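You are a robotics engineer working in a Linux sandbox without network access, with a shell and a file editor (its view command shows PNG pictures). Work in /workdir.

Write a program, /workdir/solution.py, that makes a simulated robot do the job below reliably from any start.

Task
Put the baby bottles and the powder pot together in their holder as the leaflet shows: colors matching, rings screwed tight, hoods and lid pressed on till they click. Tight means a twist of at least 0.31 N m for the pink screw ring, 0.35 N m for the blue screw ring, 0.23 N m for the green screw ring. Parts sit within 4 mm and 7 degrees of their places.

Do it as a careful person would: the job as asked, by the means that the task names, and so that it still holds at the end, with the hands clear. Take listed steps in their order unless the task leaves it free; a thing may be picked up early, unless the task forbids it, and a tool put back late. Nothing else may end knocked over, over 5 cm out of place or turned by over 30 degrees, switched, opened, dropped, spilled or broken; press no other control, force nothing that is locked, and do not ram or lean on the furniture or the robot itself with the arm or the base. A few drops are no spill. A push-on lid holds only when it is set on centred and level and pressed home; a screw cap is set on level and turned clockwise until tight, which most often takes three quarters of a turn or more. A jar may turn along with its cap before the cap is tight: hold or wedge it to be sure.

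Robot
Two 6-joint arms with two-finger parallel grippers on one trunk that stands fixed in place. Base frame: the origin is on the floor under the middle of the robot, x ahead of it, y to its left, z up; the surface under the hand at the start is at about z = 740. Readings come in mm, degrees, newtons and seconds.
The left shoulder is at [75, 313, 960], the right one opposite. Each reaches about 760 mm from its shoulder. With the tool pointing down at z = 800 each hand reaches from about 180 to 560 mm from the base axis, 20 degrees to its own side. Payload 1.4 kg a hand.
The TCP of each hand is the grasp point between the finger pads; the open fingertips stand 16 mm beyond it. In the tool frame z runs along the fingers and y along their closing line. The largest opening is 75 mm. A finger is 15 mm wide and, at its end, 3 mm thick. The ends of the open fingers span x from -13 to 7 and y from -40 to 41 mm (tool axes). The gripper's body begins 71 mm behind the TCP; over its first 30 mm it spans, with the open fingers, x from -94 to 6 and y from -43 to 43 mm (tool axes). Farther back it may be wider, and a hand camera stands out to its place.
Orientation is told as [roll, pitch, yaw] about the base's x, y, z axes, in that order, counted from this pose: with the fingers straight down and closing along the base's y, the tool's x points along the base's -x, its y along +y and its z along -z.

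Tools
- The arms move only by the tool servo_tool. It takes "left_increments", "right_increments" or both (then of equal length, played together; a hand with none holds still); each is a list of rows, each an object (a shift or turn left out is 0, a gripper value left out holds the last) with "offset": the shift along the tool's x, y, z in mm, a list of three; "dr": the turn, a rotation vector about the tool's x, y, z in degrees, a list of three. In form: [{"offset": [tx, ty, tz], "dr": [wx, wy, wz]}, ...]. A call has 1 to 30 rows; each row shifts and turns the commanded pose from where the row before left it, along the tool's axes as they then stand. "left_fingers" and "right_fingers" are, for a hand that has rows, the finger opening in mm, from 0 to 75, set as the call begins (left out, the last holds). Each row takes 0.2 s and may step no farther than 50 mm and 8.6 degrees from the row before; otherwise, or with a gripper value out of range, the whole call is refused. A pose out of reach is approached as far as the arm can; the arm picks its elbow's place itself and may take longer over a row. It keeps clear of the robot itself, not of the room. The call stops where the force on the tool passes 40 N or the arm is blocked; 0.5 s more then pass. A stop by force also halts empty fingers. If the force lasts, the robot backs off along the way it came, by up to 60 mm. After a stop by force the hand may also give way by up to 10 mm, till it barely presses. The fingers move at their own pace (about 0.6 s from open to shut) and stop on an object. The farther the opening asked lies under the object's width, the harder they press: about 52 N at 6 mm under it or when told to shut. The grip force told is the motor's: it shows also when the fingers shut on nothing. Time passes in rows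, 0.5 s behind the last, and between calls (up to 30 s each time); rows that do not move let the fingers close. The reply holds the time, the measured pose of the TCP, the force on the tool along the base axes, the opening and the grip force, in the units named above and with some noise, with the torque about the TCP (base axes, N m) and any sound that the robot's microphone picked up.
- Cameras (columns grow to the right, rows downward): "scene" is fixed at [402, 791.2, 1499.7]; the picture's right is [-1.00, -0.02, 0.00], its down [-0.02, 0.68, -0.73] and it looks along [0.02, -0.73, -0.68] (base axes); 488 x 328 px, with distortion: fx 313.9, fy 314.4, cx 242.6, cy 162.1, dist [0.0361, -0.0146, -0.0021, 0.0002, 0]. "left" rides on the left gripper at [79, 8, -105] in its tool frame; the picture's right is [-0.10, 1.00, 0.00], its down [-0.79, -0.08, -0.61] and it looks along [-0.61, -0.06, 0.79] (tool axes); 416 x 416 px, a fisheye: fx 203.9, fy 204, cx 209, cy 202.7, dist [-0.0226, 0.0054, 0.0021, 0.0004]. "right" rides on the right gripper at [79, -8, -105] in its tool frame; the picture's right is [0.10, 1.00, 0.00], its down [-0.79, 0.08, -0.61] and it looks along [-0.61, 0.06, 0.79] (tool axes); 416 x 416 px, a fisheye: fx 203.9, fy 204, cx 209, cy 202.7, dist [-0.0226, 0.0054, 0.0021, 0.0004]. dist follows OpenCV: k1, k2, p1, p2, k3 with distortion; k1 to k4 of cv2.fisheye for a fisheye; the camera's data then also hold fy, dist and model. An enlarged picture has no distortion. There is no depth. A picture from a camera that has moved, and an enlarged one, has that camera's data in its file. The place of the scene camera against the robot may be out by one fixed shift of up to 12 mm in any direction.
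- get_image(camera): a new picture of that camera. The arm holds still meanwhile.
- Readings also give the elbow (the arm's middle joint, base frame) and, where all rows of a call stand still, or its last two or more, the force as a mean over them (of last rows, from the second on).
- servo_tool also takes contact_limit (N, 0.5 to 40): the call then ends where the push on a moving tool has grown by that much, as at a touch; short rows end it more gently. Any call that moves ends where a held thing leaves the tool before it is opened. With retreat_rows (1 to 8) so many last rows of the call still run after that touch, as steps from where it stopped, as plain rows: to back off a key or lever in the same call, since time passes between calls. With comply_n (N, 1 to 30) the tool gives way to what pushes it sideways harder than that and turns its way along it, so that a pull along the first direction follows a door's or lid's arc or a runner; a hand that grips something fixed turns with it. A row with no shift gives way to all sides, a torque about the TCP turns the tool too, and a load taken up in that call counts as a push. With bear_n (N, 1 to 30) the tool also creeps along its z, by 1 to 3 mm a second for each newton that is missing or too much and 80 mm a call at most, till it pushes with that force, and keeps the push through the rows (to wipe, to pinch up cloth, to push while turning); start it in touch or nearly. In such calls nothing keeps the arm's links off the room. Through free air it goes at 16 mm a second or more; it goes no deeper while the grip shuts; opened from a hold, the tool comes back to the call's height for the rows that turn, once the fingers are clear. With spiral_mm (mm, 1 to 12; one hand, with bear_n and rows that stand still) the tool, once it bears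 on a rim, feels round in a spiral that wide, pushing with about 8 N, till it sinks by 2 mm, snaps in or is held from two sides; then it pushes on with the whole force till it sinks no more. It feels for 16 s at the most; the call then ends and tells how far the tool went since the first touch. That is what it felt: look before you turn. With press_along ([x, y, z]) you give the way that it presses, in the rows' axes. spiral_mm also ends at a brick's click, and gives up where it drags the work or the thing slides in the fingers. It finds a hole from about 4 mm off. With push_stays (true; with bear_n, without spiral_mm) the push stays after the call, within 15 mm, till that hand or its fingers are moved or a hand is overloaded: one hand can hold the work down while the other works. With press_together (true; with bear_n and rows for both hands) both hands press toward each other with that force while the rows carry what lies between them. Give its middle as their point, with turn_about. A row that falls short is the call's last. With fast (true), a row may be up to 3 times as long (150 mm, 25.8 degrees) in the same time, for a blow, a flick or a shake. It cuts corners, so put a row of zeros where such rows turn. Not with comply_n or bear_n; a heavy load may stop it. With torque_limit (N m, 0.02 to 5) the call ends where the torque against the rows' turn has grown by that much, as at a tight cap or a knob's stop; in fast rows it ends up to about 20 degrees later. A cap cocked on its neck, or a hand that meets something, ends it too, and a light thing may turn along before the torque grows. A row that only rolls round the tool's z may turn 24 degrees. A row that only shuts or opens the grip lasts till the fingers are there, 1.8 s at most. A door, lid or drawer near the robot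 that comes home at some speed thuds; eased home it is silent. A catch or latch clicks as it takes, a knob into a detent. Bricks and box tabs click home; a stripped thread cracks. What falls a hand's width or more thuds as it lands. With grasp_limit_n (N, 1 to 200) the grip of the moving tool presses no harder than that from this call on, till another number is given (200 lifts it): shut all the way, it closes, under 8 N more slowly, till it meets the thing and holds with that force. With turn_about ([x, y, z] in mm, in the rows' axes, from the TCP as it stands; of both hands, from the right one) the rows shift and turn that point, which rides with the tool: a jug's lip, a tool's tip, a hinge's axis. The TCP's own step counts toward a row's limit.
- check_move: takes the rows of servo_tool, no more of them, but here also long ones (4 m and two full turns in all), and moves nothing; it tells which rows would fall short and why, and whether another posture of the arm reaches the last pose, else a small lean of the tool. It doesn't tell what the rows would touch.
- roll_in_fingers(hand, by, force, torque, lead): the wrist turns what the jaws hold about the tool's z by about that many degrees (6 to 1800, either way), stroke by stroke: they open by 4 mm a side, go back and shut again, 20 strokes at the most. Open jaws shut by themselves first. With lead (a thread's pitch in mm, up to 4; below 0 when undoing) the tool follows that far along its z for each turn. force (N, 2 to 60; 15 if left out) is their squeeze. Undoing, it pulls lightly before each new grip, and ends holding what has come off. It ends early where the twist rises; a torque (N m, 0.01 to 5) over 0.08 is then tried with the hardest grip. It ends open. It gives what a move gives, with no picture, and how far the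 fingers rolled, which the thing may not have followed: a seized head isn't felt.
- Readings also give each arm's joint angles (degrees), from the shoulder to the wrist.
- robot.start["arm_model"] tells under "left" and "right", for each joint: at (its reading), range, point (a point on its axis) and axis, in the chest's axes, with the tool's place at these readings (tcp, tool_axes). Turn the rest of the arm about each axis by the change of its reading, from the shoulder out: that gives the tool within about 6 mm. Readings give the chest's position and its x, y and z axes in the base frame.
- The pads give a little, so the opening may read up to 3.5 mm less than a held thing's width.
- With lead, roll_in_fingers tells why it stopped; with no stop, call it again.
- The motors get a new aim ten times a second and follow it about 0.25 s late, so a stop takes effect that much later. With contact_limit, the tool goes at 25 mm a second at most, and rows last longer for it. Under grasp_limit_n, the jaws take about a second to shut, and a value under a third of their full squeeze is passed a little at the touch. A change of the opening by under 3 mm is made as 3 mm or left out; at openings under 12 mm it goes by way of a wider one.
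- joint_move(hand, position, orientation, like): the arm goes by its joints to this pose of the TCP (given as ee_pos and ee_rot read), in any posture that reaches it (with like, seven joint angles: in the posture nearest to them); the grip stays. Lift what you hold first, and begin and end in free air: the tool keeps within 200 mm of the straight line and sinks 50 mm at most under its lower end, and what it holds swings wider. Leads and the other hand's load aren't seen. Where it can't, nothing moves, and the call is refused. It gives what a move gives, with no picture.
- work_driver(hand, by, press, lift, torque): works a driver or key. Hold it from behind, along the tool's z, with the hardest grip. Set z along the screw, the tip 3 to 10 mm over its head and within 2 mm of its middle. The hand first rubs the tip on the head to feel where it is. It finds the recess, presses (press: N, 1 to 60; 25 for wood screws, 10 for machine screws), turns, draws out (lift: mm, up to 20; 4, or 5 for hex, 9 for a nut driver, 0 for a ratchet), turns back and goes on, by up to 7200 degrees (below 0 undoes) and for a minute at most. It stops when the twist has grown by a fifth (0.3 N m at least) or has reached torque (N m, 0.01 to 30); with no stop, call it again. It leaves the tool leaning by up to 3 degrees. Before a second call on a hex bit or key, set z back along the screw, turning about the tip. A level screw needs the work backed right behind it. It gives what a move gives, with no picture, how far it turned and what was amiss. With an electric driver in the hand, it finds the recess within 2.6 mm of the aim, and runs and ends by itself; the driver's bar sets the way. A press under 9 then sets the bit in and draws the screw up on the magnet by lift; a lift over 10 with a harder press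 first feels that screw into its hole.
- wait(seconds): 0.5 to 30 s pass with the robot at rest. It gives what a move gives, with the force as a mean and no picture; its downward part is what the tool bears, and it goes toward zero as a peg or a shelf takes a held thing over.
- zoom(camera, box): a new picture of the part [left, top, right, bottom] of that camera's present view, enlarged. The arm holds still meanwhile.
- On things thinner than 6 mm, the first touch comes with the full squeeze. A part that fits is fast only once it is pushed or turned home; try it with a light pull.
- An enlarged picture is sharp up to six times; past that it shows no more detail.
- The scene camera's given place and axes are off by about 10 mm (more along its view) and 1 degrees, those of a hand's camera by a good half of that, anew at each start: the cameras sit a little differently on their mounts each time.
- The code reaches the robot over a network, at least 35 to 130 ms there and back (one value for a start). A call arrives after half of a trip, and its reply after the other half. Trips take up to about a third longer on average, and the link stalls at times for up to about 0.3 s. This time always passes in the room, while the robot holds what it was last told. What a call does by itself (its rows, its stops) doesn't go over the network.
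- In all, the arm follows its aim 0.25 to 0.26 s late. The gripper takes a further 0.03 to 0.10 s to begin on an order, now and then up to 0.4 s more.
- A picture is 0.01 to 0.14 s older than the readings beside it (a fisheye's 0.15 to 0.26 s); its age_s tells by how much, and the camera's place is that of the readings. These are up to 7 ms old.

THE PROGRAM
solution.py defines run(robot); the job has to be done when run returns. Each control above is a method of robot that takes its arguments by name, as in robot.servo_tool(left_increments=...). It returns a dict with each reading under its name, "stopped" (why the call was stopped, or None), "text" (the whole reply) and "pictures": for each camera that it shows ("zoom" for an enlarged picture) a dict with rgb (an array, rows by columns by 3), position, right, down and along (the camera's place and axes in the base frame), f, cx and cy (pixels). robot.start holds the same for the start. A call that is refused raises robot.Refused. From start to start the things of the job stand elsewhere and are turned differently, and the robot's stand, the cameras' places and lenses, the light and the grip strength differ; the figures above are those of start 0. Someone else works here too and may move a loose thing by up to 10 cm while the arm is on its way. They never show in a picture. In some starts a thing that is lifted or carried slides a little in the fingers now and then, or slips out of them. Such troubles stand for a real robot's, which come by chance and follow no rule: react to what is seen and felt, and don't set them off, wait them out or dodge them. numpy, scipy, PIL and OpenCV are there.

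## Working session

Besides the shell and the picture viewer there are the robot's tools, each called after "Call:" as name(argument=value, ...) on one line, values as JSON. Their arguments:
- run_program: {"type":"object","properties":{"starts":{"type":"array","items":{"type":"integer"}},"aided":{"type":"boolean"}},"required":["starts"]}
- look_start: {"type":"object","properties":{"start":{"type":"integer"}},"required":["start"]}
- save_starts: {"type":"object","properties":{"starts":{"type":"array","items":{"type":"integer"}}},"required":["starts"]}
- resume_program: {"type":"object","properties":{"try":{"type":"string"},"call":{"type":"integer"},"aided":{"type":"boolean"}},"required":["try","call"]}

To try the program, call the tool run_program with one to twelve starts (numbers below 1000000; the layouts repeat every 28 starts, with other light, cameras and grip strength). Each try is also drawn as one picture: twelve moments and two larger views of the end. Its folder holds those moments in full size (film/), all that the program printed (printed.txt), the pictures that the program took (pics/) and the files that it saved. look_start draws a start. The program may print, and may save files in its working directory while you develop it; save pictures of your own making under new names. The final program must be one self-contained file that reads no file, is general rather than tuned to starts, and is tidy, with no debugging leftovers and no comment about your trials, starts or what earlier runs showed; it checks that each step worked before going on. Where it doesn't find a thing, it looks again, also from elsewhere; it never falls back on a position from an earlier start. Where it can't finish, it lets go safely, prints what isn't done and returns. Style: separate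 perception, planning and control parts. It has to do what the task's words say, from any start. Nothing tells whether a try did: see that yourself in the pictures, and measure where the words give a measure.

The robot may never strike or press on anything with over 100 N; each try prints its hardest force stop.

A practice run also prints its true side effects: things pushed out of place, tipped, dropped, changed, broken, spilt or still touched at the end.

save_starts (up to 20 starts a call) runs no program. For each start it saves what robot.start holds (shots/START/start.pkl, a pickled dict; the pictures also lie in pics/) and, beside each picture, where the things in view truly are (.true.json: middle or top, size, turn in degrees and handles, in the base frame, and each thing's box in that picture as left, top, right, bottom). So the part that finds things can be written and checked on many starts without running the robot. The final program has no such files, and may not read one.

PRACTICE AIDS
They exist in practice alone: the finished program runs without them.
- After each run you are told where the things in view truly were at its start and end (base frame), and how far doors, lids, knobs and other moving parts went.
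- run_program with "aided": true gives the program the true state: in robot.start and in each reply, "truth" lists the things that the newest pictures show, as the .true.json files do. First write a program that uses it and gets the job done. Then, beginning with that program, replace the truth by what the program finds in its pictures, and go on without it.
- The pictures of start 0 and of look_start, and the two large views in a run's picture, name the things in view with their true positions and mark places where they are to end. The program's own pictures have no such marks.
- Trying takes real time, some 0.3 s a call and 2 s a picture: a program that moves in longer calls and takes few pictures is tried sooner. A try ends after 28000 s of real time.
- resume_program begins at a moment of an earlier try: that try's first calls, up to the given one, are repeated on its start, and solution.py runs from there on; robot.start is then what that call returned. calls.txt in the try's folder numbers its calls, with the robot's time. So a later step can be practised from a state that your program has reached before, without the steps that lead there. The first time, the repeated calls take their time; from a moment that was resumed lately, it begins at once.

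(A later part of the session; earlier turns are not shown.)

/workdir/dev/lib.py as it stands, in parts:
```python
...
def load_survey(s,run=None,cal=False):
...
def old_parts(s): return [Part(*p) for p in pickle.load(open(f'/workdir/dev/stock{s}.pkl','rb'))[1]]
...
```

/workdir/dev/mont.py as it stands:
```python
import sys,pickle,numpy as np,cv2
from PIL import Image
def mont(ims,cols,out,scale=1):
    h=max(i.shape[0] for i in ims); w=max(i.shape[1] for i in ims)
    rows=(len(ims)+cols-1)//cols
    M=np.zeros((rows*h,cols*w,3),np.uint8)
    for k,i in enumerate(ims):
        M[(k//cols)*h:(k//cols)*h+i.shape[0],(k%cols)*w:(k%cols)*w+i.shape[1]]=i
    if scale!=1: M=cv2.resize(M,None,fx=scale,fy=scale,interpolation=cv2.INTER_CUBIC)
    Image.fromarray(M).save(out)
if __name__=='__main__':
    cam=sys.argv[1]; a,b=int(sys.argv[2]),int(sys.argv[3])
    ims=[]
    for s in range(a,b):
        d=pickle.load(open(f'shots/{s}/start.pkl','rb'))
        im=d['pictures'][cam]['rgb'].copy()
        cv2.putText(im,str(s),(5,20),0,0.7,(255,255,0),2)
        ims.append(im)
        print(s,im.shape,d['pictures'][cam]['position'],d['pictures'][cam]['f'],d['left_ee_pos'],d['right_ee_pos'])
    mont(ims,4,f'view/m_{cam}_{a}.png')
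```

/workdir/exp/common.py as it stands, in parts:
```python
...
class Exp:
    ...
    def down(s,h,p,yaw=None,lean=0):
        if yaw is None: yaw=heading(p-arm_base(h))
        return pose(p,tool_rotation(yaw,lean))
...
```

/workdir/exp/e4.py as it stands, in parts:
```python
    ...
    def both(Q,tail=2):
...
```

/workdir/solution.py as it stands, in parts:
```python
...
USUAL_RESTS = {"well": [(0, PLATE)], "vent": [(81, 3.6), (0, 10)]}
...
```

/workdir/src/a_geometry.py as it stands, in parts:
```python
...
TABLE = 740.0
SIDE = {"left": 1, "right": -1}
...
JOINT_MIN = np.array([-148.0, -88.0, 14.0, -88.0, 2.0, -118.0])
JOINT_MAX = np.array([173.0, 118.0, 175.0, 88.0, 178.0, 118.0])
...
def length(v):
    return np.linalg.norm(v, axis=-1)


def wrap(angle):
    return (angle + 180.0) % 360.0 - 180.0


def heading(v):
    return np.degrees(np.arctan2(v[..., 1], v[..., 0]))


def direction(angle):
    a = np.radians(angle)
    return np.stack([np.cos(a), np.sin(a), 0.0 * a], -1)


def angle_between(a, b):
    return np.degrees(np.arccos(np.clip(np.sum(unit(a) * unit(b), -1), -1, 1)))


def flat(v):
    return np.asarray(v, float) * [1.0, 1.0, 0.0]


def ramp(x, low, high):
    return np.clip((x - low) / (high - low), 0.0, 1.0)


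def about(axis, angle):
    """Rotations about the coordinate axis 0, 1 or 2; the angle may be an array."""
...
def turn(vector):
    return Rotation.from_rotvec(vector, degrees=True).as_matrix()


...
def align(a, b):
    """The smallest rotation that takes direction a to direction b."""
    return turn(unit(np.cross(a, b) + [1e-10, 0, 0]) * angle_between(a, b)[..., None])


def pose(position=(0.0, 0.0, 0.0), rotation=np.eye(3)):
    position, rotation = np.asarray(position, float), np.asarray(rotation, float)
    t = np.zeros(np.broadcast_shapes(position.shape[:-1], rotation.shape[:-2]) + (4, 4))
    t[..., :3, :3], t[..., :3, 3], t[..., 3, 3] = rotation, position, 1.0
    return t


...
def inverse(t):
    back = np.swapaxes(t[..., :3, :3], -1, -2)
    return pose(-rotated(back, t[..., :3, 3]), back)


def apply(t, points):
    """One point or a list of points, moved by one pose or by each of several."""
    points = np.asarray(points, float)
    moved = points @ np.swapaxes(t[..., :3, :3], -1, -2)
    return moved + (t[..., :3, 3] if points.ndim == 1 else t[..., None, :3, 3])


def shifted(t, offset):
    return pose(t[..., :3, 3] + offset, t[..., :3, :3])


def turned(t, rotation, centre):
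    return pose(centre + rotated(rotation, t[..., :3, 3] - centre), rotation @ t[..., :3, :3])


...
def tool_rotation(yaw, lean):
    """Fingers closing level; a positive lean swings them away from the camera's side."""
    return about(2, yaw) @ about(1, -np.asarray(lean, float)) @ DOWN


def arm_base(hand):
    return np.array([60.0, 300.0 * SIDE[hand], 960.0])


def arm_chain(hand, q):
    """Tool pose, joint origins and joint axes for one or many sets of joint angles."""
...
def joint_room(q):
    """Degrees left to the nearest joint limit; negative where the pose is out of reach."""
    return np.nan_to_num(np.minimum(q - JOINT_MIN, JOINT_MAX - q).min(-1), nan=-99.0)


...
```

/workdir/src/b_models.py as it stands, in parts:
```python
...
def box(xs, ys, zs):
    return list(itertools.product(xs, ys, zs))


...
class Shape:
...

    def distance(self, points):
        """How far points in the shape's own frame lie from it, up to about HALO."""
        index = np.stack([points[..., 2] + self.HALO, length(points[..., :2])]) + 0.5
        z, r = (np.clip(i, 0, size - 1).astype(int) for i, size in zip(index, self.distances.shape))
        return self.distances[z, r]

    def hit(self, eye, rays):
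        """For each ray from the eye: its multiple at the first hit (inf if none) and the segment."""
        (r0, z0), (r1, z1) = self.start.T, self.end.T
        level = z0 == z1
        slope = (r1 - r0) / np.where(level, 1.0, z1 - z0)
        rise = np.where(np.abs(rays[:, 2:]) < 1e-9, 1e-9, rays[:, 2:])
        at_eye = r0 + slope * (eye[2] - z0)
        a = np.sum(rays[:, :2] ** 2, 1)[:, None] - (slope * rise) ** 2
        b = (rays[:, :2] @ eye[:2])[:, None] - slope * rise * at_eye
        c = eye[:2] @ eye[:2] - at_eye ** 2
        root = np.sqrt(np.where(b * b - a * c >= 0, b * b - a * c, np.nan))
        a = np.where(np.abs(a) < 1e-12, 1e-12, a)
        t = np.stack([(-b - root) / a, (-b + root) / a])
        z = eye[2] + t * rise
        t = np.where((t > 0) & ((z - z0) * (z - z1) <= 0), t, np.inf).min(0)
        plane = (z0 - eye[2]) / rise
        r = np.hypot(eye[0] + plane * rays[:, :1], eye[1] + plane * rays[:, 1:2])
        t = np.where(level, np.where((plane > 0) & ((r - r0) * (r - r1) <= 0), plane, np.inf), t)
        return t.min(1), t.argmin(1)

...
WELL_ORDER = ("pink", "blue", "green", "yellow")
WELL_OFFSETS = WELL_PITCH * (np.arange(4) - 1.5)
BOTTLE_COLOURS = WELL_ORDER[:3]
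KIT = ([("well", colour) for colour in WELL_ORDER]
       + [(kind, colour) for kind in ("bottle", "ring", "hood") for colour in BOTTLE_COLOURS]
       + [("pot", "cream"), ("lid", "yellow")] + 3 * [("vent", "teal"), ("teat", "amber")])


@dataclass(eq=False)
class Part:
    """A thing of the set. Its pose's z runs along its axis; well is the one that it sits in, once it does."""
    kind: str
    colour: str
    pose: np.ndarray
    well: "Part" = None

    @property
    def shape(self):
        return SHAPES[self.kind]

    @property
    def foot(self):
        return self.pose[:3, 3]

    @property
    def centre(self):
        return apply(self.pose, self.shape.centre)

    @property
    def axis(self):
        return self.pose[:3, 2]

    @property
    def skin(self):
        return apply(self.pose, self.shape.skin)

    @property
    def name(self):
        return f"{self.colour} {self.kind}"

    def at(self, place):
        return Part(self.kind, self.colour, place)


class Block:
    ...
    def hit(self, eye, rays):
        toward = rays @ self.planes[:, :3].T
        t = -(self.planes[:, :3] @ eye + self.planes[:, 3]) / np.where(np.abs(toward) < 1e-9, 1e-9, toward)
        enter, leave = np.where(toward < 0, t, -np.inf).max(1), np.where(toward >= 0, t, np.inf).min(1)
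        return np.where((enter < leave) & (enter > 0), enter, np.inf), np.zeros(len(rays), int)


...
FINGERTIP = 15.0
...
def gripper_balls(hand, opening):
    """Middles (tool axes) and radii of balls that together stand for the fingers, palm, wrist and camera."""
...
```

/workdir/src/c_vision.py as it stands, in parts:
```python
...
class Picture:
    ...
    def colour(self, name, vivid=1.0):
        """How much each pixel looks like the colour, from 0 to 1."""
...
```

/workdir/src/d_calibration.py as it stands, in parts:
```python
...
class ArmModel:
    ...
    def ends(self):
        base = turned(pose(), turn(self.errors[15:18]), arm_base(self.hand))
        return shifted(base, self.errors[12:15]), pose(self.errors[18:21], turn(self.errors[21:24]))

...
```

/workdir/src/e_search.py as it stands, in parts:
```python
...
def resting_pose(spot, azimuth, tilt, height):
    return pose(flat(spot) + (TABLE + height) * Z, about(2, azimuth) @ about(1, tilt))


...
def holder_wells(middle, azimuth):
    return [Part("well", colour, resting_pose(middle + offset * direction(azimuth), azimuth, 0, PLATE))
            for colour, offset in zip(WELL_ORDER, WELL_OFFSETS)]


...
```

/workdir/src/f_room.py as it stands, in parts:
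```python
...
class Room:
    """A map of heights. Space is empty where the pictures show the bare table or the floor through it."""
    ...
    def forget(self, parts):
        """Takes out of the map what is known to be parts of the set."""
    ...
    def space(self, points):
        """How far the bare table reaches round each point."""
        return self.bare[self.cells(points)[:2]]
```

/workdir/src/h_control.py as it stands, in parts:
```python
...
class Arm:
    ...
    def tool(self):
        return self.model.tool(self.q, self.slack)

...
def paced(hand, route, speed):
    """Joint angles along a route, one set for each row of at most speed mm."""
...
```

View /workdir/view/a.png

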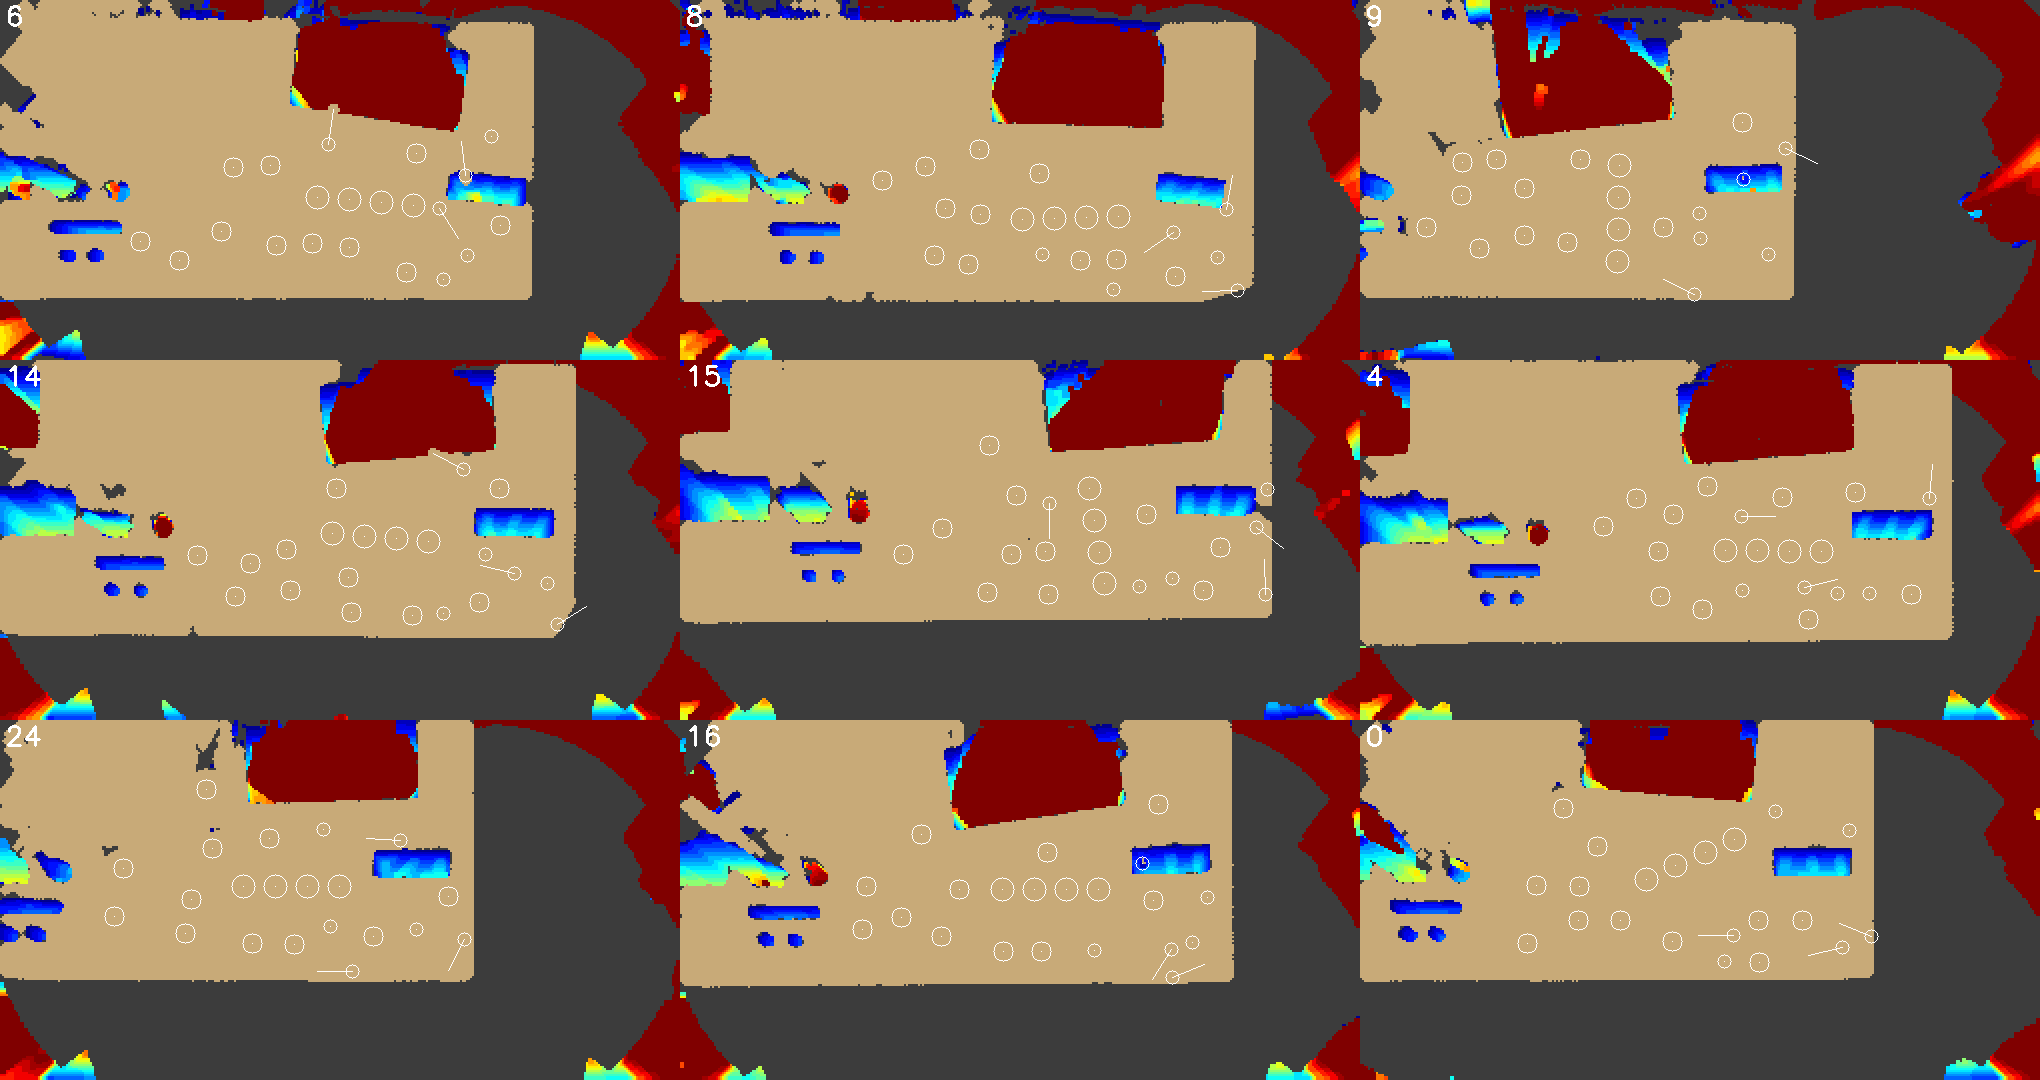

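```bash
cd /workdir; sed -i 's/(hides > 0.85 \* tells) \& (tells > 3)/(hides > 0.8 * tells) \& (tells > 1)/' src/f_room.py; grep -h -i -E "heard|bear|hood" runs/0{19,20,21}_start20/printed.txt | cut -c1-260 | head -40; ls runs; sed -n 1,60p exp/p2.py | cut -c1-260
```

```text
   look hood q 0.37 [269.8  15.1 770.1] [0. 0. 1.] moved [3.8 3.1 0.1]
at hood    t=259.8 [268.8  15.7 779.6] z [-0. -0. -1.] F [-1.1, -1.0, 1.1] M [-0.02, 0.01, -0.01] w 71.7 0.0 None None
   look hood held q 0.29 [269.9  13.3 949.6] [-0.03  0.05  1.  ] moved [ 0.3 -1.9  0.2]
     * blue bottle hood [268.0, 14.0, 943.0] yaw -118.0 tilt 2
hood down  t=271.1 [ 402.4 -161.1  912.2] z [-0. -0. -1.] F [0.9, 1.2, 0.3] M [0.0, 0.01, -0.01] w 50.2 59.5 None None
     * blue bottle hood [401.0, -161.0, 900.0] yaw -81.0 tilt 2
bear5      t=273.3 [ 404.1 -161.2  899.2] z [ 0.01 -0.   -1.  ] F [1.44, 0.56, 1.69] M [0.02, 0.06, 0.0] w 50.2 59.0 None None
     * blue bottle hood [403.0, -162.0, 887.0] yaw -81.0 tilt 2
bear10     t=275.6 [ 404.1 -161.1  897.5] z [ 0.02  0.   -1.  ] F [2.16, 1.14, 8.33] M [0.08, 0.14, -0.02] w 50.2 59.1 None None
     * blue bottle hood [403.0, -162.0, 885.0] yaw -81.0 tilt 2
bear15     t=277.8 [ 402.7 -160.9  896.6] z [ 0.02  0.01 -1.  ] F [2.13, 0.68, 12.89] M [0.09, 0.26, 0.01] w 50.2 58.9 None None
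     * blue bottle hood [401.0, -161.0, 885.0] yaw -81.0 tilt 2
bear20     t=280.0 [ 401.7 -161.2  896.1] z [ 0.02  0.01 -1.  ] F [1.89, 0.64, 17.58] M [0.03, 0.32, 0.01] w 50.2 58.9 None None
     * blue bottle hood [400.0, -162.0, 885.0] yaw -81.0 tilt 2
bear25     t=282.2 [ 401.2 -161.5  895.5] z [ 0.03  0.01 -1.  ] F [1.69, 0.69, 22.59] M [0.05, 0.43, -0.02] w 50.2 59.1 None None
     * blue bottle hood [400.0, -162.0, 886.0] yaw -81.0 tilt 2
bear30     t=284.4 [ 401.8 -161.8  892.9] z [ 0.03  0.01 -1.  ] F [0.93, 0.11, 27.06] M [0.12, 0.44, 0.0] w 49.9 59.2 None None
     * blue bottle hood [402.0, -162.0, 885.0] yaw -81.0 tilt 1
     * blue bottle hood [404.0, -163.0, 885.0] yaw -81.0 tilt 0
   look hood q 0.44 [267.9  14.6 771.4] [-0. -0.  1.] moved [1.9 2.6 1.4]
at hood    t=260.0 [267.1  15.3 779.6] z [-0.01  0.   -1.  ] F [-0.8, -0.9, 1.1] M [-0.03, 0.02, 0.02] w 71.7 0.0  {}
   look hood held q 0.36 [268.5  13.9 949.5] [-0.03 -0.03  1.  ] moved [ 0.5 -0.8 -0.2]
     * blue bottle hood [269.0, 13.0, 941.0] yaw -116.0 tilt 1
hood down  t=271.3 [ 402.8 -161.8  913.6] z [ 0.  0. -1.] F [-0.6, 0.0, 0.5] M [-0.01, 0.04, -0.01] w 49.9 59.0  {}
     * blue bottle hood [403.0, -161.0, 899.0] yaw -79.0 tilt 0
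bear5      t=273.6 [ 403.5 -162.   901. ] z [ 0.01 -0.   -1.  ] F [0.93, 0.49, 1.89] M [0.0, 0.02, -0.03] w 49.9 59.0  {}
     * blue bottle hood [404.0, -162.0, 886.0] yaw -79.0 tilt 1
bear10     t=275.8 [ 403.4 -162.1  899.7] z [ 0.01  0.   -1.  ] F [1.25, 0.69, 8.81] M [-0.01, 0.06, -0.03] w 49.9 59.4  {}
     * blue bottle hood [403.0, -162.0, 886.0] yaw -80.0 tilt 1
bear15     t=278.0 [ 402.4 -162.5  898.2] z [ 0.01  0.   -1.  ] F [2.23, 0.88, 13.41] M [-0.01, 0.22, -0.03] w 49.9 59.3  {'heard': 'snap'}
     * blue bottle hood [403.0, -163.0, 885.0] yaw -80.0 tilt 1
bear20     t=280.2 [ 402.  -162.7  897.6] z [ 0.01  0.   -1.  ] F [2.29, 0.98, 18.06] M [-0.02, 0.34, -0.01] w 49.9 59.3  {}
     * blue bottle hood [402.0, -163.0, 885.0] yaw -80.0 tilt 1
bear25     t=282.4 [ 401.5 -163.1  897.2] z [ 0.02  0.01 -1.  ] F [1.82, 0.92, 22.61] M [-0.03, 0.4, 0.01] w 49.9 59.1  {}
     * blue bottle hood [401.0, -163.0, 885.0] yaw -80.0 tilt 1
bear30     t=284.6 [ 401.9 -163.   894.7] z [ 0.03  0.01 -1.  ] F [0.89, 0.0, 26.66] M [-0.05, 0.34, -0.02] w 49.9 59.3  {}
     * blue bottle hood [403.0, -163.0, 885.0] yaw -80.0 tilt 0
     * blue bottle hood [403.0, -163.0, 885.0] yaw -80.0 tilt 0
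002_start1
004_start1
005_start20
006_start1
007_start20
008_start2
008_start20
008_start8
009_start20
009_start8
011_start0
011_start11
011_start2
011_start20
011_start24
011_start7
011_start8
011_start9
012_start20
013_start20
014_start20
015_start20
016_start20
017_start20
018_start20
019_start20
020_start20
021_start20
022_start20
023_start1
023_start10
023_start12
023_start13
023_start14
023_start15
023_start3
023_start4
023_start5
023_start6
024_start16
024_start17
024_start18
024_start19
024_start21
024_start22
024_start23
024_start25
024_start26
024_start27
def run(robot):
    e=Exp(robot,20); h='right'; a=e.b.arms[h]
    e.go('left',e.down('left',np.array([200,480,1000.])))
    B=e.at('blue baby'); H=e.at('holder'); W=H+direction(-89)*(-40); W[2]=748
    e.pick(h,np.array([B[0],B[1],740+95.]),w=70,top=930,up=50)
    T=e.down(h,W+95*Z)
    e.go(h,shifted(T,70*Z)); e.line(h,shifted(T,36*Z),15); e.nudge(h,W,np.array([0,0,95.]),1.2)
    st=e.line(h,shifted(a.tool,-42*Z),5,contact_limit=6); e.show(h,'down')
    e.fingers(h,66); e.line(h,shifted(a.tool,70*Z))
    bottle=Part('bottle','blue',pose(W)); bottle.pose=e.look(h,bottle,'bottle',2); e.truth('blue baby')
    W=bottle.pose[:3,3]; W[2]=748
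    # vent
    v=e.part('vent',near=[565,-282]); v.pose=shifted(v.pose,(743.6-v.pose[2,3])*0.5*Z)
    def grasp(): 
        R=tool_rotation(heading(v.axis)+180,45); return pose(apply(v.pose,[0,0,95])-7*R[:,2],R)
    T=grasp(); e.go(h,shifted(T,170*Z-60*T[:3,2]),right_fingers=40); e.line(h,shifted(T,40*Z-40*T[:3,2]))
    v.pose=e.look(h,v,'vent',5,(8,8,4)); T=grasp()
    e.line(h,shifted(T,-20*T[:3,2]),15); e.line(h,T,8); e.show(h,'at vent'); print(T[:3,3]); e.pic(h,'at vent',[110,60,310,260])
    e.fingers(h,0,6,grasp_limit_n=25); e.show(h,'shut')
    G=inverse(a.tool)@v.pose
    e.line(h,shifted(T,220*Z-40*X))
    v.pose=a.tool@G; v.pose=e.look(h,v,'vent held',8,(3,3,3)); G=inverse(a.tool)@v.pose; print(G); e.truth('vent')
    best=None
    for az in range(0,360,5):
        P=pose(W+25*Z,about(2,az))@inverse(G)
        r=min(joint_room(a.model.joints(shifted(P,z*Z))) for z in (0,50,100))
        if best is None or r>best[0]: best=(r,P)
    P=best[1]; print(best[0],P)
    e.go(h,shifted(P,125*Z)); e.line(h,shifted(P,100*Z)); e.nudge(h,W,G[:3,3],2)
    e.pic(h,'vent over'); e.line(h,shifted(P,14*Z),20); e.nudge(h,W,apply(G,[0,0,85]),1); e.pic(h,'vent near',[110,60,310,260])
    e.line(h,shifted(a.tool,-20*Z),5,contact_limit=4); e.show(h,'vent down'); print(apply(a.tool@G,[0,0,87])); e.pic(h,'vent down',[110,60,310,260])
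    e.fingers(h,40); e.line(h,shifted(a.tool,60*Z-20*a.tool[:3,2])); e.show(h,'up')
    v.pose=pose(W+25*Z); e.look(h,v,'vent in',2,(3,3,3)); e.truth('vent','blue baby')
    # teat
    t=e.part('teat',near=[389,-434]); t.pose=pose(flat(e.at('teat',[389,-434]))+740*Z)
    T=e.down(h,t.pose[:3,3]+21*Z); e.go(h,shifted(T,200*Z),right_fingers=50); e.line(h,shifted(T,60*Z)); t.pose=e.look(h,t,'teat')
    T=e.down(h,flat(t.pose[:3,3])+761*Z); e.line(h,T,15); e.nudge(h,T[:3,3],tol=1); e.show(h,'at teat')
    e.fingers(h,0,6,grasp_limit_n=10); e.show(h,'shut'); G=inverse(a.tool)@t.pose
    e.line(h,shifted(T,160*Z)); t.pose=a.tool@G; t.pose=e.look(h,t,'teat held',4,(2,2,2)); G=inverse(a.tool)@t.pose; print(G); e.truth('teat')
    P=e.down(h,W+(115+21)*Z); e.go(h,shifted(P,40*Z)); e.line(h,shifted(P,16*Z),10); e.nudge(h,W,G[:3,3],1); e.pic(h,'teat near',[110,60,310,260])
    e.line(h,shifted(a.tool,-22*Z),5,contact_limit=4); e.show(h,'teat down'); print(apply(a.tool@G,[0,0,0])); e.pic(h,'teat down',[110,60,310,260])
    e.fingers(h,50); e.line(h,shifted(a.tool,55*Z)); t.pose=pose(W+115*Z); e.look(h,t,'teat on',2,(3,3,3)); e.truth('vent','blue baby','teat')
    # ring
    r=e.part('ring','blue'); r.pose=pose(flat(e.at('blue screw'))+740*Z)
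    T=e.down(h,r.pose[:3,3]+20*Z); e.go(h,shifted(T,200*Z),right_fingers=72); e.line(h,shifted(T,60*Z)); r.pose=e.look(h,r,'ring')
    T=e.down(h,flat(r.pose[:3,3])+760*Z); e.line(h,T,15); e.nudge(h,T[:3,3],tol=1); e.show(h,'at ring')
    e.fingers(h,0,6,grasp_limit_n=30); e.show(h,'shut'); G=inverse(a.tool)@r.pose
    e.line(h,shifted(T,190*Z)); r.pose=a.tool@G; r.pose=e.look(h,r,'ring held',4,(2,2,2)); G=inverse(a.tool)@r.pose; print(G); e.truth('blue screw')
    P=e.down(h,W+(100+20)*Z); e.go(h,shifted(P,70*Z)); e.line(h,shifted(P,45*Z),10); e.nudge(h,W,G[:3,3],1); e.pic(h,'ring over',[110,60,310,260])
    e.line(h,shifted(P,22*Z),8); e.nudge(h,W,G[:3,3],1); e.pic(h,'ring near',[110,60,310,260])
    e.line(h,shifted(a.tool,-26*Z),5,contact_limit=5); e.show(h,'ring down'); print(apply(a.tool@G,[0,0,0])); e.pic(h,'ring down',[110,60,310,260])
    e.truth('blue screw','blue baby','teat')
    e.hold(h,8,bear_n=10); e.show(h,'bear');  e.truth('blue screw','blue baby')
```

```bash
cd /workdir; git init -q 2>/dev/null; git mv -k x y 2>/dev/null; mv src/h_control.py src/i_control.py; python3 - <<'E'
p='src/b_models.py'; s=open(p).read()
a=s.index("    def distance(self, points):"); b=s.index("    def hit(self, eye, rays):")
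s=s[:a]+'''    def distance(self, points):
        """About how far points in the shape's own frame lie from it."""
        z, r = points[..., 2] + self.HALO + 0.5, np.hypot(points[..., 0], points[..., 1]) + 0.5
        near_z, near_r = np.clip(z, 0, len(self.distances) - 1), np.minimum(r, self.distances.shape[1] - 1)
        return self.distances[near_z.astype(int), near_r.astype(int)] + np.maximum(np.abs(z - near_z), r - near_r)

'''+s[b:]
s=s.replace('''BOTTLE_COLOURS = WELL_ORDER[:3]
''','''BOTTLE_COLOURS = WELL_ORDER[:3]
# The leaflet's order, and how high over its well's floor each part ends.
SEATS = {"pot": 0.0, "bottle": 0.0, "vent": 27.0, "teat": 117.0, "ring": 101.3, "lid": 52.0, "hood": 114.6}
STEPS = list(SEATS)
STACKS = {**dict.fromkeys(BOTTLE_COLOURS, ("bottle", "vent", "teat", "ring", "hood")), "yellow": ("pot", "lid")}
''')
s=s.replace('''    def at(self, place):
        return Part(self.kind, self.colour, place)
''','''    @property
    def loose(self):
        return self.kind != "well" and self.well is None

    @property
    def frame(self):
        """The pose with its y level, and upright if it nearly is. A well keeps its x along the holder."""
        if self.axis[2] > 0.97:
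            return pose(self.centre - self.shape.centre, about(2, heading(self.pose[:3, 0]) * (self.kind == "well")))
        return pose(self.foot, about(2, heading(self.axis)) @ about(1, angle_between(self.axis, Z)))

    def at(self, place):
        return Part(self.kind, self.colour, place, self.well)

    def seated(self, well):
        return Part(self.kind, self.colour, pose(well.foot + SEATS[self.kind] * Z), well)

    def suits(self, well):
        return self.kind in STACKS[well.colour] and self.colour in (well.colour, "cream", "teal", "amber")
''')
open(p,'w').write(s)
E
cat > src/h_plan.py <<'E'


# =============================================================================
# Planning
# =============================================================================

LEANS = np.arange(-60.0, 71.0, 2.5)
SPINS = np.arange(0.0, 360.0, 10.0)
BODY_FRONT = 115.0
BLOCKER_COST = 8.0
HOP_COST = 3.0
WEDGE = 13.0


@dataclass
class Handling:
    """How a kind of part is gripped and set in its place."""
    height: float   # of the grip on the part's axis
    depth: float    # of the grip beyond the TCP
    floor: float    # the height on the part that the fingertips stay over
    width: float
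    opening: float
    force: float
    early: float    # how far over its last height it is let go
    gate: float     # how far over that it has to be centred
    lift: float     # how far over that it is clear of its stack
    ease: float     # the lean of the tool that begins to make setting it in place harder

    def __post_init__(self):
        lean = LEANS[:, None] + 0 * SPINS
        tip = (FINGERTIP - self.depth) * np.cos(np.radians(lean)) + 8.0 * np.abs(np.sin(np.radians(lean)))
        height = np.maximum(self.height, self.floor + tip)
        self.grasps = pose(height[..., None] * Z, tool_rotation(SPINS, lean)) @ pose(-self.depth * Z)


HANDLING = {
    "bottle": Handling(72.0, 8.0, 0.0, 51.3, 68, 40, 0.0, 30, 55, 28),
    "pot": Handling(40.0, 8.0, 30.0, 51.5, 68, 40, 0.0, 30, 55, 28),
    "vent": Handling(88.5, 8.0, 0.0, 33.5, 48, 22, 12.0, 0, 95, 40),
    "teat": Handling(9.0, 10.5, 4.5, 26.6, 44, 10, 0.0, 14, 40, 20),
    "ring": Handling(7.0, 10.5, 2.5, 51.3, 66, 45, 6.4, 16, 62, 18),
    "hood": Handling(24.0, 6.0, 10.0, 50.3, 66, 59, 0.0, 13, 56, 18),
    "lid": Handling(7.0, 10.5, 2.5, 51.3, 66, 59, 0.0, 13, 40, 18),
    "well": Handling(12.0, 8.0, 5.0, 63.7, 74, 59, 0.0, 0, 45, 45),
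}


class Mishap(Exception):
    """A step did not go as planned."""


@dataclass
class Carry:
    """One hand takes a part and sets it down. grasp is the tool in the part's frame, end the tool's last pose."""
    hand: str
    part: Part
    grasp: np.ndarray
    goal: Part
    end: np.ndarray
    cost: float


def approach_height(part):
    """How far over its grasp the open fingers are clear of a part."""
    handling = HANDLING[part.kind]
    in_post = part.kind == "vent" and part.axis[2] > 0.9
    return 95.0 if in_post else handling.lift if part.well else max(45.0, part.shape.height - handling.height + 22)


def strain(points):
    """A quick guess, for each hand, of how awkward it is to work at points on the table."""
    radius = np.array([length(flat(points - arm_base(hand))) for hand in SIDE])
    return (np.maximum(radius - 440, 0) / 90) ** 2 + (np.maximum(290 - radius, 0) / 60) ** 2


def longest_run(flags):
    """First index and length of the longest run of true flags round a circle."""
    twice = np.r_[flags, flags]
    return max(((i, int(np.argmin(np.r_[twice[i:i + len(flags)], False]))) for i in range(len(flags))),
               key=lambda run: run[1])


class Planner:
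    """Chooses grasps, resting places and ways for the arms. site holds the wells as they are to stand."""

    def __init__(self, models, room, parts):
        self.models, self.room, self.parts = models, room, parts
        self.site = self.wells
        self.front = min(part.centre[0] for part in parts)

    @property
    def wells(self):
        return [part for part in self.parts if part.kind == "well"]

    def others(self, *parts):
        return [other for other in self.parts if other not in parts]

    def later(self, part, well):
        """What will stand round a part when its turn comes."""
        step = STEPS.index(part.kind)
        stacks = [Part(kind, own.colour, pose()).seated(own) for own in self.site for kind in STACKS[own.colour]
                  if STEPS.index(kind) < step + (own is not well)]
        return self.site + stacks + [p for p in self.others(part) if p.loose and STEPS.index(p.kind) >= step]

    def gaps(self, hand, q, opening, obstacles, load=np.zeros((0, 3))):
        """How far the arm and its load stay from the table, the robot's body, the room and each obstacle."""
        middles, radii = gripper_balls(hand, opening)
        tools, joints = self.models[hand].tool(q), arm_chain(hand, q)[1]
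        forearm = joints[:, 3:4] + np.array([[0.0], [0.25], [0.5]]) * (joints[:, 2:3] - joints[:, 3:4])
        points = np.concatenate([forearm, apply(tools, np.vstack([middles, load]))], 1)
        radii = np.r_[np.full(3, 38.0), radii, np.zeros(len(load))]
        gaps = np.full((3 + len(obstacles), len(q)), 99.0)
        gaps[0] = (points[..., 2] - TABLE - radii).min(1)
        gaps[1] = (points[..., 0] - BODY_FRONT - radii)[:, 3:].min(1)
        gaps[2] = (self.room.distance(points) - radii).min(1)
        for row, part in zip(gaps[3:], obstacles):
            near = (length(points[:, ::3] - part.centre) < 150).any(1)
            row[near] = (part.shape.distance(apply(inverse(part.pose), points[near])) - radii).min(1)
        return gaps

    def rate(self, hand, tools, lift, opening, obstacles, ease):
        """The cost of working at each tool pose, coming down from lift mm above it; inf where that can't be."""
        q, high = (self.models[hand].joints(shifted(tools, height * Z)) for height in (0.0, lift))
        room = np.minimum(joint_room(q), joint_room(high))
        fit = (room > 2.5) & (np.minimum(q[..., 2], high[..., 2]) > 21) & (np.abs(tools[..., 2, 1]) < 0.4)
        costs = np.full(fit.shape, np.inf)
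        if fit.any():
            q, gaps = q[fit], self.gaps(hand, q[fit], opening, obstacles)
            price = np.r_[np.inf, np.inf, [BLOCKER_COST if part.loose else np.inf for part in obstacles]]
            costs[fit] = ((angle_between(tools[fit][:, :3, 2], -Z) / ease) ** 2 + 3 * tools[fit][:, 2, 1] ** 2
                          + 1.5 * ramp(room[fit], 14, 2) ** 2 + 2 * ramp(q[:, 2], 55, 21) ** 2
                          + 0.3 * (q[:, 5] / 90) ** 2 + 2 * (ramp(gaps[1:], 16, 2) ** 2).sum(0)
                          + np.where(gaps[1:] < 2, price[:, None], 0).sum(0) + np.where(gaps[0] < 1.5, np.inf, 0))
        return costs

    def picks(self, part, obstacles):
        """For each hand, the costs of taking the part or of setting it down there, by lean and spin."""
        handling = HANDLING[part.kind]
        tools = part.frame @ handling.grasps
        if part.kind == "well":
            tools[:, SPINS % 180 != 90] = np.nan
        return {hand: self.rate(hand, tools, approach_height(part), handling.opening, obstacles, 45) for hand in SIDE}

    def seats(self, goal, obstacles):
        handling = HANDLING[goal.kind]
        tools = shifted(goal.frame @ handling.grasps, handling.early * Z)
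        return {hand: self.rate(hand, tools, handling.lift, handling.opening, obstacles, handling.ease)
                for hand in SIDE}

    @staticmethod
    def join(part, picks, goal, places):
        """The best carry. Both ends share the lean; only for the holder they share the spin, too."""
        handling, options = HANDLING[part.kind], []
        for hand in SIDE:
            rest = places[hand] if part.kind == "well" else places[hand].min(1, keepdims=True)
            total = picks[hand] + rest
            lean, spin = np.unravel_index(total.argmin(), total.shape)
            last = spin if part.kind == "well" else places[hand][lean].argmin()
            end = shifted(goal.frame @ handling.grasps[lean, last], handling.early * Z * bool(goal.well))
            options.append(Carry(hand, part, handling.grasps[lean, spin], goal, end, total[lean, spin]))
        return min(options, key=lambda carry: carry.cost)

    def resting_places(self, part, well, reserved):
        """Free places on the table for a part on its way to a well, the most promising first."""
        spots = np.array(box(np.arange(self.front, 620, 22.0), np.arange(-500, 501, 22.0), [TABLE]))
        taken = np.vstack([other.skin for other in self.others(part) + self.site] + [reserved])
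        margin = np.minimum(length(flat(spots[:, None] - taken)).min(1), self.room.space(spots) + 6) - part.shape.reach
        promise = ((strain(part.centre)[:, None] + 0.4 * strain(spots)).min(0) + length(spots - part.centre) / 600
                   + (strain(well.foot)[:, None] + strain(spots)).min(0) + 2 * ramp(margin, 70, 15) ** 2)
        promise[margin < 18] = np.inf
        while np.isfinite(promise.min()):
            spot = spots[promise.argmin()]
            promise[length(spots - spot) < 40] = np.inf
            if part.kind != "vent":
                yield [part.at(pose(spot))]
                continue
            ways = [part.at(resting_pose(spot - 87 * direction(a), a, *USUAL_RESTS["vent"][0])) for a in SPINS[::2]]
            yield [way for way in ways if self.room.space(way.skin).min() > 10
                   and length(flat(way.skin[:, None] - taken)).min() > 14]

    def hop(self, part, well, picks=None, reserved=np.zeros((0, 3))):
        """The carry to a resting place from which the part gets to its well best, at the cost of both."""
        picks = picks or self.picks(part, self.others(part))
        later, goal = self.later(part, well), part.seated(well)
        seats, options = self.seats(goal, later), []
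        for ways in itertools.islice(self.resting_places(part, well, reserved), 50):
            for rest in ways:
                carry = self.join(part, picks, rest, self.picks(rest, [p.at(p.pose) for p in self.others(part)]))
                if np.isfinite(carry.cost):
                    carry.cost += min(self.join(rest, self.picks(rest, later), goal, seats).cost, 15.0)
                    options.append(carry)
            if len(options) >= (40 if part.kind == "vent" else 10):
                break
        return min(options, key=lambda carry: carry.cost, default=None)

    def well_for(self, part):
        """The well that a loose part is meant for; of like parts, the one farthest left gets the left well."""
        alike = sorted((p for p in self.parts if p.loose and p.name == part.name), key=lambda p: p.centre[1])
        filled = [p.well.colour for p in self.parts if p.kind == part.kind and p.well]
        wells = sorted((w for w in self.site if part.suits(w) and w.colour not in filled), key=lambda w: w.foot[1])
        return wells[alike.index(part)]

    def unblocked(self, carry, depth=0):
        """The carry itself or, where a loose part is in its way, the carry that takes that one aside."""
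        if carry is None or not np.isfinite(carry.cost) or depth > 3:
            raise Mishap("there is no way to take it")
        obstacles = [part for part in self.others(carry.part) if part.loose]
        tools = np.array([carry.part.frame @ carry.grasp, carry.end])
        opening = HANDLING[carry.part.kind].opening
        gaps = self.gaps(carry.hand, self.models[carry.hand].joints(tools), opening, obstacles)[3:].min(1)
        if gaps.min(initial=99) >= 2:
            return carry
        blocker = obstacles[gaps.argmin()]
        reserved = apply(tools, gripper_balls(carry.hand, opening)[0]).reshape(-1, 3)
        return self.unblocked(self.hop(blocker, self.well_for(blocker), None, reserved), depth + 1)

    def next_carry(self, part, hops):
        """The next carry on a loose part's way into the holder; hops tells how many it has had."""
        well, others = self.well_for(part), self.others(part)
        picks, goal = self.picks(part, others), part.seated(well)
        carry = self.join(part, picks, goal, self.seats(goal, others))
        if carry.cost > HOP_COST * (1 + hops) + min(costs.min() for costs in picks.values()):
            hop = self.hop(part, well, picks)
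            if hop and hop.cost + HOP_COST * (1 + hops) < carry.cost:
                carry = hop
        return self.unblocked(carry)

    def rescue(self):
        """A carry that brings out a part which could not be taken once the holder is filled, if there is one."""
        for part in (p for p in self.parts if p.loose):
            well = self.well_for(part)
            later = min(costs.min() for costs in self.picks(part, self.later(part, well)).values())
            if later > 5 and later > 2 + min(costs.min() for costs in self.picks(part, self.others(part)).values()):
                return self.unblocked(self.hop(part, well))
        return None

    def site_costs(self, feet):
        """For holders whose wells stand at the given feet, a guess of what the job would cost."""
        radius = np.array([length(flat(feet - arm_base(hand))) for hand in SIDE])
        screwing = ((np.maximum(radius - 440, 0) / 45) ** 2 + (np.maximum(290 - radius, 0) / 30) ** 2).min(0)
        costs = screwing[:, :3].sum(1) + 3 * (ramp(self.room.distance(feet + 60 * Z), 130, 50) ** 2).sum(1)
        for part in (p for p in self.parts if p.loose):
            there = strain(feet[:, WELL_ORDER.index(self.well_for(part).colour)])
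            direct = (np.maximum(strain(part.centre)[:, None], there) + 2 * there).min(0)
            costs += np.minimum(direct, HOP_COST + strain(part.centre).min() + 2 * there.min(0))
            gap = length(flat(feet[:, :, None] - part.skin[::3])).min((1, 2)) - 50
            costs += HOP_COST * np.where(gap < 6, 1.0, 0.2 * ramp(gap, 50, 6))
        return costs

    def holder_carry(self):
        """Chooses where the holder is to stand and tells the next carry toward that; none if it stands well."""
        wells = self.site = self.wells
        poses = np.array(box(np.arange(self.front, 540, 15.0), np.arange(-300, 301, 20.0), np.arange(-180, 180, 10.0)))
        feet = flat(poses)[:, None] + WELL_OFFSETS[:, None] * direction(poses[:, 2:]) + wells[0].foot[2] * Z
        swing = np.abs(wrap(poses[:, 2] - heading(wells[0].pose[:3, 0])))
        keep = (self.room.space(feet).min(1) > 48) & (swing < 115) & (feet[..., 0].min(1) >= self.front)
        costs = self.site_costs(feet[keep]) + 2 * HOP_COST + swing[keep] / 60
        staying = self.site_costs(np.array([[well.foot for well in wells]]))[0]
        picks = {index: self.picks(wells[index], self.others(*wells)) for index in (1, 2)}
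        fixed = [part.at(part.pose) for part in self.others(*wells)]
        for place in poses[keep][np.argsort(costs)[:min(200, np.sum(costs < staying))]]:
            site = holder_wells(flat(place), place[2])
            in_way = [part for part in self.others(*wells)
                      if min(length(flat(part.skin - well.foot)).min() for well in site) < 56]
            rest = [part for part in self.others(*wells, *in_way)]
            carry = min((self.join(wells[i], picks[i], site[i], self.picks(site[i], rest)) for i in picks),
                        key=lambda option: option.cost)
            if np.isfinite(carry.cost):
                self.site = site
                if not in_way:
                    return self.unblocked(carry)
                return self.unblocked(self.hop(in_way[0], self.well_for(in_way[0])))
        return None

    def route(self, hand, start, goal, opening, obstacles, load, upright=None):
        """Joint angles on a clear way through the air. upright is an axis of the tool that has to stay so."""
        model, best = self.models[hand], (-np.inf, None)
        up, back = np.array([0, -1, 0, 1, 0, 0]), np.array([0, -1.5, 1.2, 0.3, 0, 0])
        detours = [0 * up, 6 * up, 13 * up, 12 * back, 22 * up, 24 * back, 32 * up]
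        for first, second in sorted(itertools.product(range(len(detours)), repeat=2), key=sum):
            knots = np.clip([start + detours[first], goal + detours[second]], JOINT_MIN + 2, JOINT_MAX - 2)
            path = np.vstack([start, paced(hand, np.vstack([start, knots, goal]), 20.0)])
            tools = model.tool(path)
            if upright is not None:
                level = model.joints(turned(tools, align(tools[:, :3, :3] @ upright, Z), tools[:, :3, 3]))[1:-1]
                path[1:-1] = np.where(joint_room(level)[:, None] > 0, level, path[1:-1])
            gaps = self.gaps(hand, path, opening, obstacles, load)
            gone = np.r_[0, np.cumsum(length(np.diff(tools[:, :3, 3], axis=0)))]
            wanted = np.minimum(np.minimum(gaps[:, :1] + 0.1 * gone, gaps[:, -1:] + 0.1 * gone[::-1][0] - 0.1 * gone), 25)
            score = (gaps - wanted).min() + 3
            if score > best[0]:
                best = (score, path[1:])
            if score >= 0:
                break
        if best[0] < -15:
            raise Mishap("there is no clear way")
        return best[1]

    def stroke(self, ring):
        """The hand and the tool poses of the best clockwise stroke round a ring."""
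        handling, options = HANDLING["ring"], []
        tools = ring.frame @ handling.grasps[(LEANS >= 0) & (LEANS <= 45) & (LEANS % 5 == 0)]
        obstacles = [part for part in self.others(ring) if part.well is not ring.well]
        for hand in SIDE:
            for row, costs in zip(tools, self.rate(hand, tools, 50.0, handling.opening, obstacles, 25)):
                first, count = longest_run(costs < min(costs.min() + 3, BLOCKER_COST))
                run = (first + np.arange(count))[::-1][:21] % len(SPINS)
                if count > 4:
                    options.append((600 / (10 * len(run) - 10) + costs[run].mean(), hand, row[run]))
        if not options:
            raise Mishap("there is no room to turn it")
        return min(options, key=lambda option: option[0])[1:]

    def wedge(self, hand, ring, stroke):
        """Where in the stroke to grip, and the axis to lean the bottle about so that it jams in its well."""
        obstacles = [part for part in self.others(ring) if part.well is not ring.well]
        foot, options = ring.foot - SEATS["ring"] * Z, []
        for sign in (-1, 1):
            axis = sign * ring.well.pose[:3, 1]
            q = self.models[hand].joints(turned(stroke, turn(WEDGE * axis), foot))
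            gaps = self.gaps(hand, np.nan_to_num(q), HANDLING["ring"].width, obstacles).min(0)
            merit = np.minimum(gaps, 8) - 4 * ramp(joint_room(q), 15, 0) - 99 * (joint_room(q) < 1)
            slant = np.abs(stroke[:, :3, 1] @ axis)
            options += [(merit[i:i + 5].min() - 4 * abs(slant[i + 1] - 0.7), stroke[i], axis)
                        for i in range(len(stroke) - 4)]
        return max(options, key=lambda option: option[0])[1:]
E
cat > dev/pl.py <<'E'
from lib import *
def setup(s):
    arms,pics=load_survey(s,cal=True); P=old_parts(s); f=f'/workdir/dev/room{s}.pkl'
    if os.path.exists(f):
        room=Room.__new__(Room); room.__dict__=pickle.load(open(f,'rb')); room.forget(P)
    else:
        room=Room(pics,P); pickle.dump(room.__dict__|{'distances':None},open(f,'wb'))
    return Planner({h:a.model for h,a in arms.items()},room,P)
def lean_of(T): return np.degrees(np.arctan2(-T[2,0],-T[2,2]))*-1*-1
def simulate(s,verbose=False):
    t0=time.time(); pl=setup(s); log=[]; n=[0]; Q={h:pl.models[h].joints(pose([230,470*SIDE[h],1000],tool_rotation(0,0))) for h in SIDE}
    def do(c,tag):
        p=c.part; H=HANDLING[p.kind]; m=pl.models[c.hand]; T=p.frame@c.grasp; n[0]+=1
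        load=pl.wells if p.kind=='well' else [p]
        a=m.joints(shifted(T,approach_height(p)*Z)); b=m.joints(shifted(c.end,(H.lift if c.goal.well else approach_height(c.goal))*Z))
        pl.route(c.hand,Q[c.hand],a,H.opening,pl.parts,np.zeros((0,3)))
        pl.route(c.hand,a,b,H.width,pl.others(*load),apply(inverse(T),np.vstack([x.skin for x in load]))); Q[c.hand]=b
        ln=lambda T:np.degrees(np.arcsin(-T[2,0]))
        log.append('%s%s:%s%s(%d,%d|%.0f)'%(tag,c.hand[0].upper(),p.colour[0],p.kind,ln(T),ln(c.end),c.cost)+('' if c.goal.well else '>%d,%d'%tuple(c.goal.centre[:2])))
        M=c.goal.pose@inverse(p.pose)
        for x in load: x.pose=M@x.pose
        p.well=c.goal.well
    try:
        for _ in range(12):
            c=pl.holder_carry()
            if not c: break
            do(c,'h')
        for _ in range(12):
            c=pl.rescue()
            if not c: break
            do(c,'r')
        for kind in STEPS:
            while True:
                left=[p for p in pl.parts if p.kind==kind and p.loose]
                if not left: break
                p=min(left,key=lambda p:strain(p.centre).min()); hops=0
                while p.loose:
                    log.append('?'+p.name); c=pl.next_carry(p,hops); log.pop(); do(c,''); hops+=c.part is p
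                    if n[0]>60: raise Mishap('loop')
                if kind=='ring':
                    h,st=pl.stroke(p); T,ax=pl.wedge(h,p,st); log.append('[%s %d@%d]'%(h[0],10*len(st)-10,np.degrees(np.arcsin(-st[0][2,0]))))
        res='ok'
    except Mishap as e: res='FAIL '+str(e)+' '+' '.join(log[-2:])
    print(s,res,n[0],'carries %.0fs'%(time.time()-t0),' '.join(l for l in log if verbose or 'well' in l or l[0]=='['),flush=True)
    return pl
if __name__=='__main__':
    for s in map(int,sys.argv[2:]): simulate(s,sys.argv[1]=='v')
E
cd dev; rm -f room*.pkl; export OMP_NUM_THREADS=1 OPENBLAS_NUM_THREADS=1; python3 pl.py v 20 0 2>&1 | tail -20
```

```text
20 ok 17 carries 25s R:cpot(2,2|1) L:pbottle(12,12|0) R:gbottle(5,5|0) R:bbottle(0,0|0) R:tvent(38,-45|4) R:tvent(16,-59|5) R:tvent(37,-39|3) R:ateat(-7,-7|2) R:ateat(0,0|1) R:ateat(0,0|1) R:bring(0,0|0) [r 200@10] R:gring(0,0|0) [r 200@5] R:pring(27,27|4) [r 200@5] R:ylid(-12,-12|2) R:bhood(0,0|0) L:phood(17,17|1) R:ghood(0,0|0)
0 ok 23 carries 46s hR:tvent(20,21|3)>516,-82 hL:ateat(0,0|1)>340,490 hL:bbottle(0,0|0)>362,292 hL:bwell(32,32|1)>355,100 L:cpot(2,2|1) L:bbottle(0,0|0) L:gbottle(5,5|0) L:pbottle(25,25|1) R:tvent(-14,65|4) R:tvent(-36,39|3) L:tvent(43,-37|3) L:ateat(0,0|1) R:ateat(32,32|5) R:ateat(52,52|5)>472,50 L:ateat(2,2|1) L:pring(25,25|3) [l 200@5] R:gring(7,7|0) [l 200@0] L:bring(12,12|1) [l 200@5] L:ylid(2,2|1) L:phood(0,0|0) L:bhood(0,0|0) L:ghood(45,45|2)>450,292 L:ghood(5,5|0)
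```

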